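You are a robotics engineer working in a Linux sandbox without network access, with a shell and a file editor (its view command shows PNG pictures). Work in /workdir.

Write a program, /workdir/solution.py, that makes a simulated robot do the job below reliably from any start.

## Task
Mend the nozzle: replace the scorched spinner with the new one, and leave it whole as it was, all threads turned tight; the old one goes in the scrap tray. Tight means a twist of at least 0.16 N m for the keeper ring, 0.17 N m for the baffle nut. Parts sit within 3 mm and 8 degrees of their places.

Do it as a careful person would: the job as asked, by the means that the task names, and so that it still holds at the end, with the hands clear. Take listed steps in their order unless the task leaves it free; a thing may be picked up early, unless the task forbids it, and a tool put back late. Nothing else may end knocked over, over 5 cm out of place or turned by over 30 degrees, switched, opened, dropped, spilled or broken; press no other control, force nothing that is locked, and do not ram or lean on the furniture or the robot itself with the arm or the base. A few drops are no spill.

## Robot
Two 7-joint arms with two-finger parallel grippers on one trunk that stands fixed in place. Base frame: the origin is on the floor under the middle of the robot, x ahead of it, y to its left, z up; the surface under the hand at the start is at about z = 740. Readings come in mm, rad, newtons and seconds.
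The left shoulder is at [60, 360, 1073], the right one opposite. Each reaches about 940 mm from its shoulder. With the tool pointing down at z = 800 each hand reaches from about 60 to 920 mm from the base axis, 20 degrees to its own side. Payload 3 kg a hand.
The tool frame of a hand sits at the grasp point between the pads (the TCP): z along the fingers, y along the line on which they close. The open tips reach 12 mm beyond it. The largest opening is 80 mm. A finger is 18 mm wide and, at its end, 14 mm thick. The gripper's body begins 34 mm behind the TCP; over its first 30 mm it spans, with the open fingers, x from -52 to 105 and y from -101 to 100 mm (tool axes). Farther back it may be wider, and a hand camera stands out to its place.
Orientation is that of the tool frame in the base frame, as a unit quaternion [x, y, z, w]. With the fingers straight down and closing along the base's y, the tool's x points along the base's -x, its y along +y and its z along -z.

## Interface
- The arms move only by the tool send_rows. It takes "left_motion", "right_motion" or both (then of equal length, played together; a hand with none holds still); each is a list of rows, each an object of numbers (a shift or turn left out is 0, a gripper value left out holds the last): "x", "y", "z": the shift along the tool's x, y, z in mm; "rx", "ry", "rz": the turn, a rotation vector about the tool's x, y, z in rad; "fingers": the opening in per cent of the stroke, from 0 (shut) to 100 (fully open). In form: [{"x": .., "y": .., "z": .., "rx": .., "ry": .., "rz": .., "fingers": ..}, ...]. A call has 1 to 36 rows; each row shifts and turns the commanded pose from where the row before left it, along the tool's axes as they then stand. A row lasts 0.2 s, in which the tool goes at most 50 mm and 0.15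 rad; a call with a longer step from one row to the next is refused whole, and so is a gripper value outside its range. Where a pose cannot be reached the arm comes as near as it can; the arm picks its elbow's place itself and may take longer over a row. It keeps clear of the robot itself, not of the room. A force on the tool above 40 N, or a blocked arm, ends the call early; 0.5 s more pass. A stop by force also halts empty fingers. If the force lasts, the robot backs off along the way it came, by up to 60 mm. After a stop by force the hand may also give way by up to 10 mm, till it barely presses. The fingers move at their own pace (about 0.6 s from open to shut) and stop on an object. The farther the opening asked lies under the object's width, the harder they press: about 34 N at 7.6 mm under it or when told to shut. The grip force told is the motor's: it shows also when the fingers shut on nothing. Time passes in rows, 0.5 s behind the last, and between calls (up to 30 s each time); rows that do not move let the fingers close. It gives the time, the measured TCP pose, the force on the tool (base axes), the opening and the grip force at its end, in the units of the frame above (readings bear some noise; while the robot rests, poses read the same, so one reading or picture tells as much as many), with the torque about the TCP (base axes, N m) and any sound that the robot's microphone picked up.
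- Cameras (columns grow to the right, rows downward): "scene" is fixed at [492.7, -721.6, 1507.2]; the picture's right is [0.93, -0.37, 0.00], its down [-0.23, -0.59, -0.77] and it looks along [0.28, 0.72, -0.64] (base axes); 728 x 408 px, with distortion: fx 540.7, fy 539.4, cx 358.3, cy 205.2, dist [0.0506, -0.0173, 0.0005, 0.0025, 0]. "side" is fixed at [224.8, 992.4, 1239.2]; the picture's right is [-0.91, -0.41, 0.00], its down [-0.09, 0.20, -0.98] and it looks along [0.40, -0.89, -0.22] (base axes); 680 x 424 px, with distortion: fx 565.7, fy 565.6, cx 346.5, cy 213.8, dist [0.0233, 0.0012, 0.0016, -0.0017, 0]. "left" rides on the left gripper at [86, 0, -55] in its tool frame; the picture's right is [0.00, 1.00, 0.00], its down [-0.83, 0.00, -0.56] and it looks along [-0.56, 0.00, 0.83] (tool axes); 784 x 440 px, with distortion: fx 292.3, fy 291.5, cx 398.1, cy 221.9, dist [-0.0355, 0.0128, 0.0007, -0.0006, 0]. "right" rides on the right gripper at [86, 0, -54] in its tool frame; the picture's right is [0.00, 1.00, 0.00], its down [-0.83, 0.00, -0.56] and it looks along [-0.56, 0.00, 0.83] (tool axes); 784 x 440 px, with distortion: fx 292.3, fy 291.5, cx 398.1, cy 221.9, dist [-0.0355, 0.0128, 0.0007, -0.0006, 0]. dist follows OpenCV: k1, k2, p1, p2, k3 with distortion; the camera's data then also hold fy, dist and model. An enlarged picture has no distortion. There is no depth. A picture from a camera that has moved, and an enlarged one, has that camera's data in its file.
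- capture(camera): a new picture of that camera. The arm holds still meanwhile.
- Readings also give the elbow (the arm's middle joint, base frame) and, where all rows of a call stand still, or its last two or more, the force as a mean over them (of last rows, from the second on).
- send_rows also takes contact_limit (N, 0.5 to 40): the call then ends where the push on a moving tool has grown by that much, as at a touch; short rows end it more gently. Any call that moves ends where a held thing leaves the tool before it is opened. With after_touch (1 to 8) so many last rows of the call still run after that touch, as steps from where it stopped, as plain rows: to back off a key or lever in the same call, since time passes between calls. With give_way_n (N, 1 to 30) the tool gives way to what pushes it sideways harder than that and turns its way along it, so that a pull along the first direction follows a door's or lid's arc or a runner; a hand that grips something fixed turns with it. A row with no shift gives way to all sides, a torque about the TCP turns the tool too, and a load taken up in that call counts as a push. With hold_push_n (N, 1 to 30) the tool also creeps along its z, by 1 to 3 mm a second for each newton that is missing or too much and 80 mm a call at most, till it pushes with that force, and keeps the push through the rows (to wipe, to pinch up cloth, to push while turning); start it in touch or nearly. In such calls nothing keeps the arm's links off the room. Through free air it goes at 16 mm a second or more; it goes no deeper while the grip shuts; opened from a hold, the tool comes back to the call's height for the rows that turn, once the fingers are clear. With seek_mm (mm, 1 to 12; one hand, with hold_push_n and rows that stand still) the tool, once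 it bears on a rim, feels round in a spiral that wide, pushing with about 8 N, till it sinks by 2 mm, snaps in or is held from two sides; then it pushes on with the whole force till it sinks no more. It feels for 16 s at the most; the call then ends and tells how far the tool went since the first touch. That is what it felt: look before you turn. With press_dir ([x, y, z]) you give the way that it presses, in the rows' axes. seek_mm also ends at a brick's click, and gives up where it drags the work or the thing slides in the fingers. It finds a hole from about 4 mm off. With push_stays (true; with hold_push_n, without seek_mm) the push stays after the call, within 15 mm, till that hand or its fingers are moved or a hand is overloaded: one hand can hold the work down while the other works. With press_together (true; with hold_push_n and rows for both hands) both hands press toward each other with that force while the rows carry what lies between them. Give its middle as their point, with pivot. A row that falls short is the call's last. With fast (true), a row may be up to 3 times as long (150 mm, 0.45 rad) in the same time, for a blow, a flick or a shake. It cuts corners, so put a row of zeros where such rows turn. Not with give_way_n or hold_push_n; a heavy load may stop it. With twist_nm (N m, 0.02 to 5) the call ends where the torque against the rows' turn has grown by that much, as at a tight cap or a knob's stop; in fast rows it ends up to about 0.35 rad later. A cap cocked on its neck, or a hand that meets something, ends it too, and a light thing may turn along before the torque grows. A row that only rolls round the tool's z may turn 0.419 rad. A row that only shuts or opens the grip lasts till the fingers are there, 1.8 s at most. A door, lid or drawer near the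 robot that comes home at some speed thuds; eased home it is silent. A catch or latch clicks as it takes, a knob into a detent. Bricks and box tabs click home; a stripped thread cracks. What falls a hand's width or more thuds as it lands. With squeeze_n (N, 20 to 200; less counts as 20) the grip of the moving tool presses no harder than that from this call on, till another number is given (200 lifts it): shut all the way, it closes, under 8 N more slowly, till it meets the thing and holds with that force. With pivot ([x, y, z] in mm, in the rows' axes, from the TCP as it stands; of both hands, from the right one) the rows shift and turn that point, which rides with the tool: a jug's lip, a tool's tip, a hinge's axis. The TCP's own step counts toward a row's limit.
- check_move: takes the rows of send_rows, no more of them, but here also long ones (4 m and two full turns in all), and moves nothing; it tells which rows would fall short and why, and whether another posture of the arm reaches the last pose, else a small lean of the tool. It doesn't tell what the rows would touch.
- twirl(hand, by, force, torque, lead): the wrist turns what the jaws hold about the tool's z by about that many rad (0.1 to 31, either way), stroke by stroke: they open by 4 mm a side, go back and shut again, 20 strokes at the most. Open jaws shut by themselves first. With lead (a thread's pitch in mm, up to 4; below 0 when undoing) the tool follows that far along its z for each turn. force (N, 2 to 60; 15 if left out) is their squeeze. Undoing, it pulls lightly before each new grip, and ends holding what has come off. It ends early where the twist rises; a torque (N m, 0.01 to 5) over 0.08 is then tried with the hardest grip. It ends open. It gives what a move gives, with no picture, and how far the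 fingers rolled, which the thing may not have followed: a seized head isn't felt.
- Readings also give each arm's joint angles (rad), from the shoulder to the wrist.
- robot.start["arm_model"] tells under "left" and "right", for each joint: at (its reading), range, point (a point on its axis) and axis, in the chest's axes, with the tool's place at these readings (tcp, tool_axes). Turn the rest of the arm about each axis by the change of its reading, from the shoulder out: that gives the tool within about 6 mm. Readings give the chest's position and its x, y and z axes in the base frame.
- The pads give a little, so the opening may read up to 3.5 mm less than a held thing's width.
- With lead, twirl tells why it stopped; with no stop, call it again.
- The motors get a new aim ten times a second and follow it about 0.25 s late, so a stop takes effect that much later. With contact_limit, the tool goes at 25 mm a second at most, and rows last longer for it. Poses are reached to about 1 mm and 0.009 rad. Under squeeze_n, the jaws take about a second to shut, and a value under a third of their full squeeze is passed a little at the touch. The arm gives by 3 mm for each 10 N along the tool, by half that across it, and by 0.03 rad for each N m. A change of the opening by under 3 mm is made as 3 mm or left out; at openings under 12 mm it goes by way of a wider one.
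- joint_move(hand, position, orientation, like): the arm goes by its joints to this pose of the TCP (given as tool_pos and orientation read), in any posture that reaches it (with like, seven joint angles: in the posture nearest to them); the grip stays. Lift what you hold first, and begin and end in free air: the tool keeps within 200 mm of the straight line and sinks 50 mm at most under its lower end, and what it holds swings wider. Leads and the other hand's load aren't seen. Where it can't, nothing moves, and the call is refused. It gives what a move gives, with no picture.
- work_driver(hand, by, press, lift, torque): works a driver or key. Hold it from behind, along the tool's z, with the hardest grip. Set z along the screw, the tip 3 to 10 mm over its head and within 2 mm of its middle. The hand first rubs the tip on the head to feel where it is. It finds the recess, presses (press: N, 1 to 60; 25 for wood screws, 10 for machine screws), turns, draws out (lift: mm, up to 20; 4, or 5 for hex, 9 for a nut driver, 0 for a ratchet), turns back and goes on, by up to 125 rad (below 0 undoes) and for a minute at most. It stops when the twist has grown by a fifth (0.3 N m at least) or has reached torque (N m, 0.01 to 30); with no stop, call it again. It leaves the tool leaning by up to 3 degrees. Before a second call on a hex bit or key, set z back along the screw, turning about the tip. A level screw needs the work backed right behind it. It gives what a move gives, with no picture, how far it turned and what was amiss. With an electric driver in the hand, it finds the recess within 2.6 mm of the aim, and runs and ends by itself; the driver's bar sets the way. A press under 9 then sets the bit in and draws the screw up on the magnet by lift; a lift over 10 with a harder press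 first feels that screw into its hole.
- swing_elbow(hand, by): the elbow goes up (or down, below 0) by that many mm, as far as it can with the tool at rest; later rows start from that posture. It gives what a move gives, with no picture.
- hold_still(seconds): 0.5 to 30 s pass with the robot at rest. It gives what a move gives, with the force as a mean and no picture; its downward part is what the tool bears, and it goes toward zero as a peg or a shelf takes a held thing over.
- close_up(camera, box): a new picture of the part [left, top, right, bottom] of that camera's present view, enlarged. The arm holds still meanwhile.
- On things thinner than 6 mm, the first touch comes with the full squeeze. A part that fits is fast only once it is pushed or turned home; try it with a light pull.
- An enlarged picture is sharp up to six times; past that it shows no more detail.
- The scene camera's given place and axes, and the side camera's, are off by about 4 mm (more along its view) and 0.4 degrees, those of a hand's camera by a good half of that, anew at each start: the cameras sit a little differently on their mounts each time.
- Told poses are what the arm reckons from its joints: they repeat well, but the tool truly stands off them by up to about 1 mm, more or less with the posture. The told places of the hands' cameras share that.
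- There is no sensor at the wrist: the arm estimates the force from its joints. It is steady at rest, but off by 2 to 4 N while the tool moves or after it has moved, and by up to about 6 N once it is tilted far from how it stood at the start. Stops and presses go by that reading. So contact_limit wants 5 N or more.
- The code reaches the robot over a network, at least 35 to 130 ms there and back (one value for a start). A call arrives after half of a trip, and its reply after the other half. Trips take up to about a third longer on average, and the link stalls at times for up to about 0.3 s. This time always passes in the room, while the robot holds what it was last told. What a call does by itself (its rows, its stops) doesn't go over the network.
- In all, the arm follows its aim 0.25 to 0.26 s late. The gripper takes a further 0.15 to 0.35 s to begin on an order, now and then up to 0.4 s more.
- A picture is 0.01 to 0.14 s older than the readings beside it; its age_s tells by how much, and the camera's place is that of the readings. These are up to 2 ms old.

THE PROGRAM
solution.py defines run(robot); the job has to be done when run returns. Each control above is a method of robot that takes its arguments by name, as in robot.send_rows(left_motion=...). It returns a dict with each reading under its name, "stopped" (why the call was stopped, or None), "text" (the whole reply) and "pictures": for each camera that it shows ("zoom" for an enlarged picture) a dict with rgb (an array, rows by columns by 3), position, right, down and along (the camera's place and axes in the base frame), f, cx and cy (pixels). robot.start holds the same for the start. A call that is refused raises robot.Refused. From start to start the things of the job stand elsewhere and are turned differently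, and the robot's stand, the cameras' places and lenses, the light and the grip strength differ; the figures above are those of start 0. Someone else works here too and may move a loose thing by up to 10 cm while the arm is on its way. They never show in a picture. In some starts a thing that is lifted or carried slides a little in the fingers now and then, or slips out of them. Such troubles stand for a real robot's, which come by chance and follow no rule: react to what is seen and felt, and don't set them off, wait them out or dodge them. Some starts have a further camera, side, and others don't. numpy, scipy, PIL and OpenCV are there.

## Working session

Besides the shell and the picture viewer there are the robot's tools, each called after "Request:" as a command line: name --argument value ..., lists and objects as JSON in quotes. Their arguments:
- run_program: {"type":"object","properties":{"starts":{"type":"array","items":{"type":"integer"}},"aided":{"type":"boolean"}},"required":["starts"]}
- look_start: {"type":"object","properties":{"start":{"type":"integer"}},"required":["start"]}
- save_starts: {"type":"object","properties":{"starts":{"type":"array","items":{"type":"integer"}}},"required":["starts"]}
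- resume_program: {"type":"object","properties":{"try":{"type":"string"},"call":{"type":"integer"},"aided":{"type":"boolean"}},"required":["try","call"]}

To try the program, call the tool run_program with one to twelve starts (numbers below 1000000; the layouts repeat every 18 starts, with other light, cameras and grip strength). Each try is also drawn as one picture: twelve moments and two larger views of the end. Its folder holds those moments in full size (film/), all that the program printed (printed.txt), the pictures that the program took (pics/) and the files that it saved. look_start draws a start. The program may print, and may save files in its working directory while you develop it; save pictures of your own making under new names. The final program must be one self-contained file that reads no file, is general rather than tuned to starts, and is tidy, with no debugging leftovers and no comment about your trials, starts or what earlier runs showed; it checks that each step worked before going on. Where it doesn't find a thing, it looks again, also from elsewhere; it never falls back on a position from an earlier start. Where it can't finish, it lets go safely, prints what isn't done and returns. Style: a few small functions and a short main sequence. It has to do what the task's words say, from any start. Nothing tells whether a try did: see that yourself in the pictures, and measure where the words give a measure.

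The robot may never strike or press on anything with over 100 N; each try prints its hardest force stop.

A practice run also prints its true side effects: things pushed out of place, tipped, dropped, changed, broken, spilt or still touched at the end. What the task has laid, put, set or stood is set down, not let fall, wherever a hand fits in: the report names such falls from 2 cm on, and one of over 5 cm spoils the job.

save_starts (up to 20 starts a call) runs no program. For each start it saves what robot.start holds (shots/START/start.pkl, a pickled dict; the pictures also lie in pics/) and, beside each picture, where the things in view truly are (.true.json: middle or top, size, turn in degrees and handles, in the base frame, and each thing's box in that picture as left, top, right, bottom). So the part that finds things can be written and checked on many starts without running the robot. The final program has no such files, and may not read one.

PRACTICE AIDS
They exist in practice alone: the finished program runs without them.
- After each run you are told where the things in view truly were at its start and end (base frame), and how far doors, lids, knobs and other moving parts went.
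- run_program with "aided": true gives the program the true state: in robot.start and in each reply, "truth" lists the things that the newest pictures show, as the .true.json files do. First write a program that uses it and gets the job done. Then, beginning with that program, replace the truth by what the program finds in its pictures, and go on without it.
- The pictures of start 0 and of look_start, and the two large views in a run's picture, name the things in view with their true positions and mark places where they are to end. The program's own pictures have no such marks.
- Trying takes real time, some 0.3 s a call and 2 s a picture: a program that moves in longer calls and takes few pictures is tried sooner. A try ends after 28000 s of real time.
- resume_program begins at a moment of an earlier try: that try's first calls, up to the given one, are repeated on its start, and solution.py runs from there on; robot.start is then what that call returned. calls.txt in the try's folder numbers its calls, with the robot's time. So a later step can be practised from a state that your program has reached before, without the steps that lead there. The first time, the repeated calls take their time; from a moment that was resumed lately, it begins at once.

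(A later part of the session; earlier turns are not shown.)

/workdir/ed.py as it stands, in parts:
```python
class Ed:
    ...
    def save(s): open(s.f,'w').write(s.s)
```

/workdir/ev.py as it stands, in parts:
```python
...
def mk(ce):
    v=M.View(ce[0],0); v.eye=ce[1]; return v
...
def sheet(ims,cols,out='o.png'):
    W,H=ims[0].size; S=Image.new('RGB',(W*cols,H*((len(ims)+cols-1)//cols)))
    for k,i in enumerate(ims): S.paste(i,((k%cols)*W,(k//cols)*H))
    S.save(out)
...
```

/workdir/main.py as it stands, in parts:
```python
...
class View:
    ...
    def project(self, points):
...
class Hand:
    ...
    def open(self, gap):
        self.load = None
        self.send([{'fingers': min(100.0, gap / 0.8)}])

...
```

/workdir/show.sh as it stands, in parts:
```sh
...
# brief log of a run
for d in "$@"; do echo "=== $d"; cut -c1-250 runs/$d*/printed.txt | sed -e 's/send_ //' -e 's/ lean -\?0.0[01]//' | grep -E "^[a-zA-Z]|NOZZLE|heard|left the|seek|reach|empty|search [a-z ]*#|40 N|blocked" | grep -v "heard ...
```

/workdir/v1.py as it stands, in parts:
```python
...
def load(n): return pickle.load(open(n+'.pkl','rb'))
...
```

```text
    #316 1046s send_ right=1 [660.2, -40.7, 897.5] yaw 0.00 lean -0.00 F [0.3, -0.3, -0.9] gap 80.1 
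put_on rubber bumper #316
    #317 1047s send_ right=4 [660.9, -40.9, 964.8] yaw 0.00 lean -0.00 F [0.2, -0.5, -0.9] gap 80.1 
  FIT33 inspect rubber bumper [660.   -40.55 856.65] score 0.81 d_guess [ -0.4    0.15 -15.45] err [ 0.   -0.55  0.65] tilt 0 yaw -30.0
    #320 1051s send_ right=13 [400.2, -470.4, 1088.6] yaw -0.00 lean 0.00 F [0.3, 0.1, 1.3] gap 80.1 
END sim 1051 s, real 454 s, cpu 8

start 110: the program ran to its end; ended at 1258 s after 347 calls; force stops 0; side effects: none; picture: runs/027_start110/film.png
truly, at the start (base frame, mm): spinner middle [653.0, -28.0, 748.0], turned -59.0 degrees; baffle disc middle [660.0, -140.0, 909.0], turned -20.0 degrees; keeper ring middle [660.0, -140.0, 897.0], turned -20.0 degrees; baffle nut middle [660.0, -140.0, 919.0], turned -20.0 degrees; rubber bumper middle [660.0, -140.0, 883.0], turned -20.0 degrees; scrap top [788.0, 103.0, 744.0], turned -65.0 degrees; scrap tray middle [788.0, 103.0, 755.0], turned -65.0 degrees
truly, at the end (base frame, mm): spinner middle [660.0, -140.0, 888.0], turned -17.0 degrees; baffle disc middle [660.0, -140.0, 909.0], turned -21.0 degrees; keeper ring middle [660.0, -140.0, 897.0], turned 160.0 degrees; baffle nut middle [660.0, -140.0, 919.0], turned 140.0 degrees; rubber bumper middle [660.0, -140.0, 883.0], turned -21.0 degrees; scorched spinner middle [793.0, 101.0, 752.0], turned 57.0 degrees; scrap top [788.0, 103.0, 744.0], turned -65.0 degrees
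ta=8 [499.9, -229.9, 795.3] yaw 0.30 lean 0.00 F [0.3, 1.4, 0.4] gap 23.8 
    #325 1225s send_ right=1 squee=200 [499.9, -229.7, 795.4] yaw 0.30 lean 0.00 F [0.2, 1.8, 0.5] gap 9.4 
 lift rubber bumper #325
    #326 1226s send_ right=3 [499.7, -229.8, 814.7] yaw 0.30 lean 0.00 F [-0.3, 0.9, -1.0] gap 9.4 
 insert rubber bumper #326
    #327 1229s send_ right=11 [499.2, -229.7, 998.3] yaw 0.30 lean 0.00 F [0.7, 0.3, -0.2] gap 9.1 
    #328 1231s send_ right=5 [660.0, -113.9, 999.0] yaw 0.00 lean 0.00 F [0.0, 0.7, -1.2] gap 9.1 
  FIT31 insert rubber bumper [ 660.92 -138.95  944.35] score 0.50 d_guess [0.65 0.75 0.75] err [ 0.92 -0.95 -0.65] tilt 1 yaw -20.0
    #331 1232s send_ right=3 [660.2, -113.7, 988.6] yaw 0.00 lean -0.00 F [-0.7, 0.7, -0.3] gap 9.1 
    #332 1238s send_ right=25 conta=6 [659.5, -114.0, 938.4] yaw 0.00 lean -0.00 F [-0.8, 1.3, 0.5] gap 9.1 
    #333 1239s send_ right=1 [659.5, -114.0, 938.5] yaw 0.00 lean -0.00 F [-0.7, 1.3, 1.0] gap 21.3 
put_on rubber bumper #333
    #334 1240s send_ right=2 [659.8, -113.6, 952.3] yaw 0.00 lean 0.00 F [0.0, 1.5, 0.1] gap 21.3 
    #335 1241s send_ right=1 [659.7, -139.7, 964.0] yaw 0.00 lean 0.00 F [-0.1, 2.3, -0.7] gap 21.3 
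  FIT32 inspect rubber bumper [ 659.75 -140.25  857.3 ] score 0.73 d_guess [ -0.25  -0.25 -14.5 ] err [-0.25 -0.25  0.3 ] tilt 0 yaw -21.0
 grasp rubber bumper #337
    #338 1242s send_ right=1 [659.7, -140.4, 964.3] yaw 0.00 lean 0.00 F [-0.5, 2.3, -0.6] gap 73.8 
    #339 1244s send_ right=9 conta=10 [660.0, -140.0, 923.2] yaw 0.00 lean 0.00 F [-0.3, 1.3, 0.4] gap 73.8 
    #340 1246s send_ right=7 conta=8 [659.5, -139.7, 897.7] yaw -0.01 lean -0.00 F [-0.2, 0.8, 0.7] gap 73.8 
    #341 1248s send_ right=1 squee=200 [659.8, -140.0, 898.2] yaw -0.01 lean -0.00 F [-0.2, 0.9, 0.6] gap 58.4 
 press_home rubber bumper #341
    #342 1252s send_ right=17 conta=24 [659.8, -139.9, 897.0] yaw -0.01 lean -0.00 F [-3.0, 1.5, 0.9] gap 58.4 >> heard: snap / stopped in row 16 (right hand): touch
    #343 1253s send_ right=1 [659.9, -139.9, 897.0] yaw -0.01 lean -0.00 F [0.1, 1.4, 0.5] gap 79.4 
put_on rubber bumper #343
    #344 1255s send_ right=4 [660.4, -140.5, 964.6] yaw 0.00 lean 0.00 F [-0.7, 1.4, 0.6] gap 79.4 
  FIT33 inspect rubber bumper [ 659.75 -140.15  856.05] score 0.72 d_guess [ -0.25  -0.15 -15.75] err [-0.25 -0.15  0.05] tilt 0 yaw -21.0
    #347 1258s send_ right=11 [399.5, -469.7, 1088.9] yaw -0.00 lean -0.00 F [0.8, 1.4, 0.8] gap 79.4 
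END sim 1258 s, real 538 s, cpu 9

start 111: the program ran to its end; ended at 1049 s after 342 calls; force stops 0; side effects: none; picture: runs/027_start111/film.png
truly, at the start (base frame, mm): spinner middle [651.0, 12.0, 748.0], turned 10.0 degrees; baffle disc middle [760.0, -140.0, 909.0], turned -20.0 degrees; baffle nut middle [760.0, -140.0, 919.0], turned -20.0 degrees; rubber bumper middle [760.0, -140.0, 883.0], turned -20.0 degrees; scrap top [802.0, 82.0, 744.0], turned 155.0 degrees
truly, at the end (base frame, mm): spinner middle [760.0, -140.0, 888.0], turned -47.0 degrees; baffle disc middle [761.0, -140.0, 909.0], turned -20.0 degrees; keeper ring middle [760.0, -140.0, 897.0], turned 161.0 degrees; baffle nut middle [760.0, -140.0, 919.0], turned 143.0 degrees; rubber bumper middle [760.0, -140.0, 883.0], turned -15.0 degrees; scorched spinner middle [806.0, 77.0, 752.0], turned 94.0 degrees; scrap top [802.0, 82.0, 744.0], turned 155.0 degrees
, 795.2] yaw 0.15 lean 0.00 F [-0.2, -0.8, 1.3] gap 23.8 
    #320 1017s send_ right=1 squee=200 [620.0, -247.6, 795.3] yaw 0.15 lean -0.00 F [-0.4, -1.4, 2.1] gap 9.2 
 lift rubber bumper #320
    #321 1018s send_ right=2 [619.8, -247.1, 815.3] yaw 0.15 lean 0.01 F [1.5, -0.6, 0.5] gap 9.2 
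 insert rubber bumper #321
    #322 1020s send_ right=11 [619.3, -247.9, 998.2] yaw 0.15 lean 0.01 F [0.4, 0.0, 0.1] gap 9.2 
    #323 1022s send_ right=5 [758.9, -113.9, 1001.1] yaw -0.00 lean -0.00 F [0.6, -0.7, 0.2] gap 9.2 
  FIT34 insert rubber bumper [ 759.72 -138.45  945.3 ] score 0.55 d_guess [ 0.6   1.25 -0.6 ] err [ 0.72  0.55 -0.7 ] tilt 2 yaw -20.0
    #326 1023s send_ right=3 [758.6, -113.4, 989.9] yaw -0.00 lean -0.00 F [0.9, -1.2, -0.1] gap 9.2 
    #327 1029s send_ right=26 conta=6 [759.0, -113.8, 939.7] yaw -0.00 lean -0.00 F [0.1, -0.2, 0.3] gap 9.2 
    #328 1030s send_ right=1 [758.9, -113.5, 939.7] yaw -0.00 lean -0.00 F [0.1, -0.8, 1.2] gap 21.4 
put_on rubber bumper #328
    #329 1031s send_ right=2 [758.8, -113.6, 952.3] yaw -0.00 lean -0.00 F [-0.5, -0.4, 0.2] gap 21.4 
    #330 1032s send_ right=1 [759.7, -138.9, 965.8] yaw -0.00 lean -0.00 F [0.2, -0.7, 1.4] gap 21.4 
  FIT35 inspect rubber bumper [ 759.6  -138.45  857.05] score 0.80 d_guess [  0.3    0.15 -14.85] err [-0.4   1.55  0.05] tilt 0 yaw -15.0
 grasp rubber bumper #332
    #333 1034s send_ right=1 [759.2, -138.4, 965.7] yaw -0.00 lean -0.00 F [1.2, -0.6, 0.9] gap 73.6 
    #334 1036s send_ right=9 conta=10 [759.0, -138.7, 923.7] yaw -0.00 lean -0.00 F [-1.2, -1.4, 1.4] gap 73.6 
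    #335 1038s send_ right=7 conta=8 [759.3, -138.6, 898.9] yaw 0.01 lean 0.00 F [0.0, -1.4, 1.3] gap 73.6 
    #336 1039s send_ right=1 squee=200 [759.3, -138.5, 898.8] yaw 0.01 lean 0.00 F [0.0, -1.5, 1.3] gap 58.1 
 press_home rubber bumper #336
    #337 1043s send_ right=17 conta=24 [759.3, -138.7, 897.4] yaw 0.00 lean -0.00 F [-1.2, -1.2, 3.9] gap 58.1 >> heard: snap / stopped in row 17 (right hand): touch
    #338 1044s send_ right=1 [758.9, -138.6, 896.7] yaw 0.00 lean -0.00 F [1.0, -0.4, 1.3] gap 79.9 
put_on rubber bumper #338
    #339 1045s send_ right=4 [759.3, -138.7, 964.7] yaw 0.00 lean -0.00 F [-0.5, -0.7, 0.4] gap 79.9 
  FIT36 inspect rubber bumper [ 759.45 -138.75  855.75] score 0.75 d_guess [  0.15  -0.15 -16.15] err [-0.55  1.25 -0.25] tilt 0 yaw -15.0
    #342 1049s send_ right=13 [399.4, -468.4, 1091.5] yaw -0.00 lean 0.00 F [1.0, -0.6, 0.7] gap 79.9 
END sim 1049 s, real 453 s, cpu 9
```

```bash
cd /workdir; for d in runs/027_*; do echo "== $d"; grep -E "^[a-z ]+: |left the|seek|out of reach|40 N|blocked|^ search" $d/printed.txt | grep -v "check:" | cut -c1-170 | sed -e 's/send_ //; s/ lean -\?0.0[01]//; s/F \[[^]]*\]//' | awk 'NR>2' | head -8; done; grep -B14 -A8 "left the" runs/027_start107/printed.txt | cut -c1-220
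```

```text
== runs/027_start100
== runs/027_start101
 search new spinner #171
 search new spinner #197
== runs/027_start102
== runs/027_start103
    #69 272s right=36 conta=10 [513.8, 31.9, 933.2] yaw 0.76  gap 7.2 >> heard: thud / stopped in row 6 (right hand): the held thing le
baffle nut: it slipped out of the fingers
 search baffle nut #71
    #203 595s right=5 [617.6, -106.9, 972.3] yaw 0.04  gap 0.0 >> heard: thud / stopped in row 4 (right hand): the held thing left the
keeper ring: it slipped out of the fingers
 search keeper ring #203
keeper ring: no pose of the hand has room there
keeper ring: no pose of the hand has room there
== runs/027_start104
== runs/027_start105
 search baffle disc #207
== runs/027_start106
    #308 1148s right=3 hold_=8 seek_=5 [709.6, -59.9, 937.1] yaw -0.00  gap 8.9 >> the right tool went since the first touch: [-0.7, 
== runs/027_start107
    #89 311s right=36 conta=10 [585.7, -111.3, 905.1] yaw 0.30  gap 23.7 >> heard: thud / stopped in row 13 (right hand): the held thin
baffle disc: it slipped out of the fingers
 search baffle disc #91
    #112 438s right=11 conta=30 [760.2, -40.2, 972.9] yaw -2.27  gap 21.1 >> stopped in row 11 (right hand): the held thing left the t
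keeper ring: it slipped out of the fingers
 search keeper ring #112
 search keeper ring #130
 search keeper ring #147
== runs/027_start108
 search rubber bumper #50
    #77 294s right=28 [651.8, -345.0, 961.9] yaw -0.00  gap 12.2 >> heard: thud / stopped in row 28 (right hand): the held thing left th
baffle nut: it slipped out of the fingers
 search baffle nut #77
    #97 325s right=36 conta=10 [591.0, -103.5, 886.4] yaw 0.30  gap 0.0 >> heard: thud / stopped in row 17 (right hand): the held thi
baffle disc: it slipped out of the fingers
 search baffle disc #99
== runs/027_start109
    #69 284s right=36 conta=10 [661.6, -263.9, 884.8] yaw 0.15  gap 13.6 >> heard: thud / stopped in row 16 (right hand): the held thing
baffle nut: it slipped out of the fingers
 search baffle nut #71
== runs/027_start110
== runs/027_start111
 search new spinner #171
    #267 784s right=10 [569.8, -122.0, 885.9] yaw 0.45  gap 0.0 >> stopped in row 6 (right hand): the held thing left the tool; the co
baffle nut: it slipped out of the fingers
 search baffle nut #269
    #78 294s send_ right=8 [576.0, 5.3, 952.8] yaw 0.60 lean -0.00 F [0.7, 0.2, -0.3] gap 37.4 
    #79 296s send_ right=5 [760.5, -41.4, 968.5] yaw -0.00 lean 0.01 F [-1.0, 1.6, -1.6] gap 37.4 
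  FIT8 inspect baffle disc [760.5  -40.7  906.05] score 0.88 d_guess [ 0.3   0.   -6.05] err [ 0.5  -0.7   1.05] tilt 0 yaw -20.0
 grasp baffle disc #81
    #82 298s send_ right=1 [760.3, -41.7, 967.7] yaw -0.00 lean 0.01 F [0.0, 1.1, -1.5] gap 50.4 
    #83 299s send_ right=5 conta=10 [760.5, -40.7, 944.8] yaw -0.00 lean -0.00 F [-0.5, 0.5, -1.0] gap 50.4 
    #84 301s send_ right=7 conta=8 [760.6, -40.7, 919.1] yaw -0.00 lean -0.00 F [0.5, 0.3, -0.7] gap 50.4 
    #85 303s send_ right=1 squee=200 [760.5, -40.7, 918.9] yaw -0.00 lean -0.00 F [0.5, 0.3, -0.7] gap 33.6 
 lift baffle disc #85
    #86 306s send_ right=10 conta=30 [760.2, -41.0, 965.9] yaw -0.00 lean -0.00 F [0.5, 1.0, -2.8] gap 33.6 
 park #86
 choose baffle disc #86
  plan (array([ 584.29, -111.91,  753.35]), np.float64(0.2999999999999987), 0.0)
    #88 308s send_ right=5 [585.1, -111.3, 966.9] yaw 0.30 lean 0.01 F [0.8, 1.3, -1.6] gap 33.6 
    #89 311s send_ right=36 conta=10 [585.7, -111.3, 905.1] yaw 0.30 lean -0.00 F [-0.1, 1.5, 0.1] gap 23.7 >> heard: thud / stopped in row 13 (right hand): the held thing left the tool; the commanded pose is now the mea
baffle disc: it slipped out of the fingers
 empty_hands #89
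    #90 313s send_ right=1 [584.8, -112.4, 905.5] yaw 0.30 lean -0.00 F [-0.4, 1.8, -0.4] gap 30.0 
    #91 315s send_ right=4 [584.5, -112.4, 952.6] yaw 0.30 lean -0.00 F [-1.2, 0.9, -1.6] gap 30.0 
take_off baffle disc #91
 search baffle disc #91
    #92 316s send_ right=4 [559.5, -129.5, 1080.8] yaw 0.01 lean 0.15 F [0.7, 2.7, -1.1] gap 30.0 
  FIT9 search baffle disc [ 586.4  -126.25  740.5 ] score 0.80 d_guess [0.4  1.75 0.  ] err [ 0.4  -0.25  0.5 ] tilt 0 yaw 7.0
--
take_off keeper ring #99
    #100 328s send_ right=8 [586.0, -127.0, 952.4] yaw 0.15 lean 0.00 F [-0.1, 0.7, -1.9] gap 30.0 
    #101 329s send_ right=5 [760.3, -40.6, 958.7] yaw 0.01 lean 0.00 F [1.0, 1.2, -1.5] gap 30.0 
  FIT11 inspect keeper ring [759.95 -40.7  890.45] score 0.84 d_guess [-0.25  0.   -7.35] err [-0.05 -0.7   0.95] tilt 0 yaw -20.0
 grasp keeper ring #103
    #104 331s send_ right=1 [760.4, -40.3, 959.2] yaw -0.00 lean 0.00 F [0.1, 0.6, -0.7] gap 53.0 
    #105 333s send_ right=5 conta=10 [760.6, -40.2, 936.8] yaw -0.00 lean 0.00 F [0.3, 0.5, -0.9] gap 53.0 
    #106 335s send_ right=7 conta=8 [760.5, -40.5, 911.5] yaw -0.00 lean 0.00 F [0.4, 1.1, -1.0] gap 53.0 
    #107 336s send_ right=1 squee=200 [760.5, -40.5, 911.5] yaw -0.00 lean 0.00 F [0.4, 1.1, -0.9] gap 37.2 
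 lift keeper ring #107
    #108 400s twirl force=30 by=-23.058995431778364 lead=-1.5 [760.0, -40.3, 915.0] yaw -2.27 lean -0.00 F [0.8, 1.1, -1.1] gap 57.1 >> fingers rolled: -13.456 / strokes: 6
    #109 401s send_ right=1 [760.0, -40.3, 915.0] yaw -2.27 lean -0.00 F [0.8, 1.1, -1.1] gap 50.1 
    #110 402s send_ right=1 conta=10 [760.0, -40.3, 915.0] yaw -2.27 lean -0.00 F [0.8, 1.1, -1.1] gap 50.1 
    #111 435s twirl force=30 by=-9.602995431778368 lead=-1.5 [759.6, -40.1, 921.1] yaw -2.27 lean -0.00 F [-0.5, 0.8, -2.0] gap 37.1 >> fingers rolled: -6.283 / strokes: 3 / stopped: it has come off its thread and is sti
    #112 438s send_ right=11 conta=30 [760.2, -40.2, 972.9] yaw -2.27 lean -0.00 F [-0.4, 1.1, -0.9] gap 21.1 >> stopped in row 11 (right hand): the held thing left the tool; the commanded pose is now the measured one
keeper ring: it slipped out of the fingers
 empty_hands #112
take_off keeper ring #112
 search keeper ring #112
    #113 444s send_ right=30 [559.8, -129.8, 1081.1] yaw -0.01 lean 0.15 F [0.3, 1.2, -1.6] gap 0.0 
  FIT12 search keeper ring [943.     7.15 740.5 ] score 0.26 d_guess [3.   5.15 0.  ] err [ 180.     49.15 -156.  ] tilt 25 yaw 49.0
    #116 447s send_ right=6 [519.5, 90.0, 1079.4] yaw 0.00 lean 0.15 F [-0.1, 0.5, -0.8] gap 0.0 
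  FIT13 search keeper ring [ 697.  -245.   740.5] score 0.26 d_guess [-5.  3.  0.] err [ -66. -203. -156.] tilt 25 yaw 49.0
```

```bash
cd /workdir && python - <<'EOF'
import pickle,numpy as np,glob
from PIL import Image
fs=['runs/027_start107/fit084.pkl','runs/027_start103/fit023.pkl']
S=Image.new('RGB',(1568,880))
for k,f in enumerate(fs):
    d=pickle.load(open(f,'rb')); S.paste(Image.fromarray(d['views'][-1][0]['rgb']),(784*k,0))
for k,r in enumerate(('107','103')):
    p=[f for f in sorted(glob.glob('runs/027_start%s/pics/*right*.png'%r))]; print(p[-1]); S.paste(Image.open(p[-1 if k else -6]).convert('RGB'),(784*k,440))
S.save('o.png')
EOF
```

```text
runs/027_start107/pics/398_right.png
runs/027_start103/pics/241_right.png
```

View /workdir/o.png

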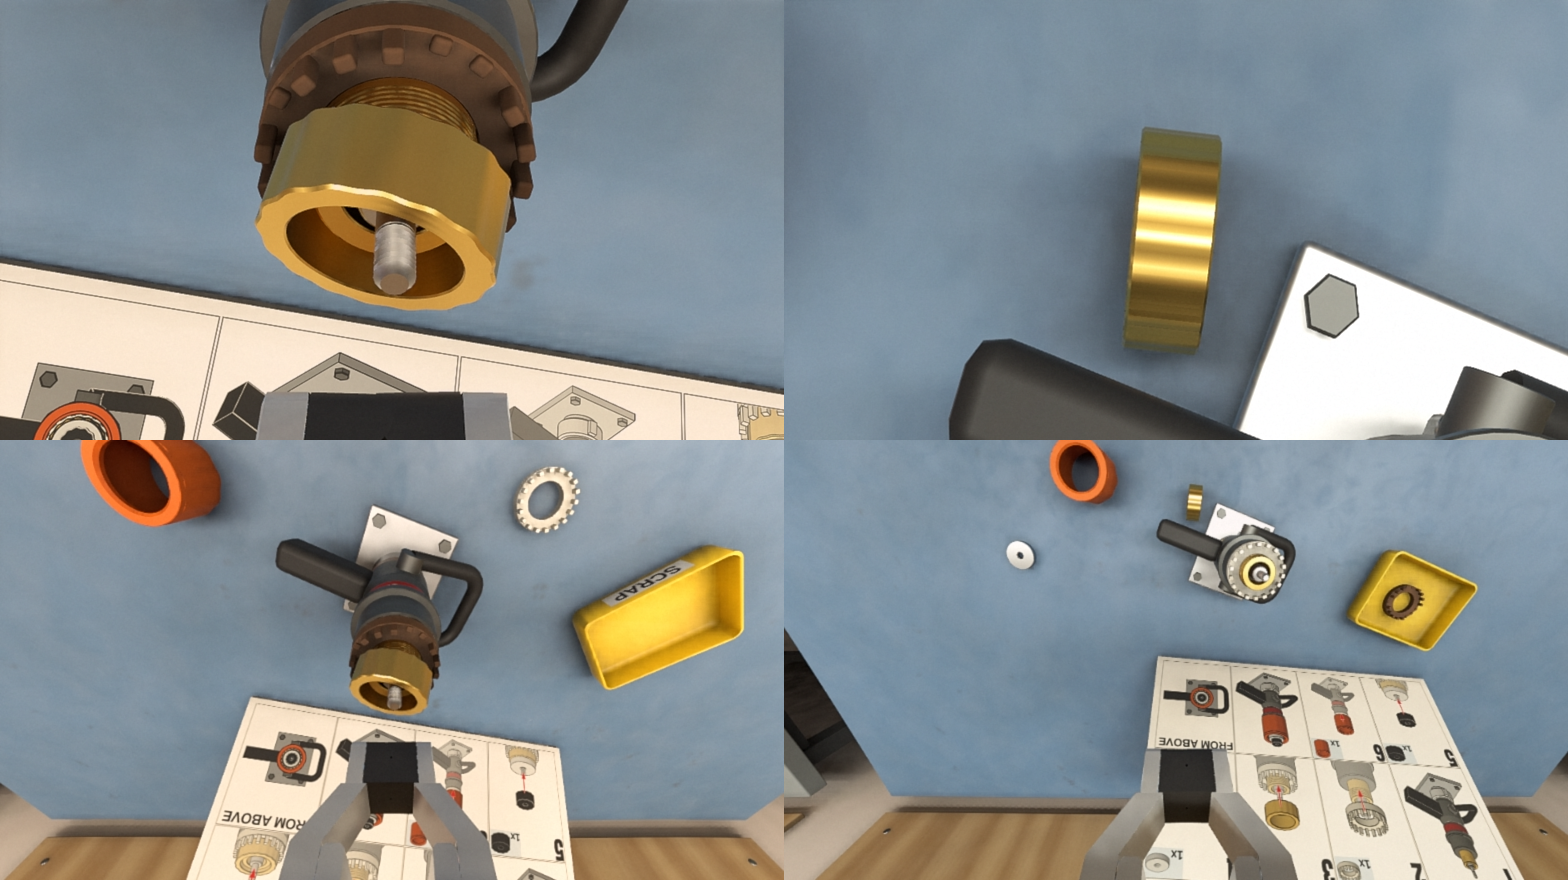

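```bash
cd /workdir && cat > t14.py <<'EOF'
from ev import *
from scipy.spatial.transform import Rotation as R
D=pickle.load(open('runs/025_start34/neg.pkl','rb')); foot=np.array([710,-90,740.])
ims=[]
def P(x): return foot+R.from_euler('z',250,degrees=True).apply(x)
for k in (0,1,2,3,4):
    v=mk(D['views'][k]['wide']); c=v.project(P([[15,0,60]]))[0]; h=95; Z=520/(2*h)
    im=Image.fromarray(v.camera['rgb']).crop([int(c[0]-h),int(c[1]-h),int(c[0]+h),int(c[1]+h)]).resize((520,520),Image.LANCZOS); d=ImageDraw.Draw(im)
    o=np.array([int(c[0]-h),int(c[1]-h)])
    for b in eval(sys.argv[1]):
        p=P(b[:3]); q=(v.project(p[None])[0]+.5-o)*Z; r=b[3]*v.camera['f']/((p-v.eye)@v.camera['along'])*Z
        d.ellipse([q[0]-r,q[1]-r,q[0]+r,q[1]+r],outline=(0,255,0))
    ims.append(im)
sheet(ims,3)
EOF
python t14.py M.NOZZLE_BALLS
```

```text
(no output)
```

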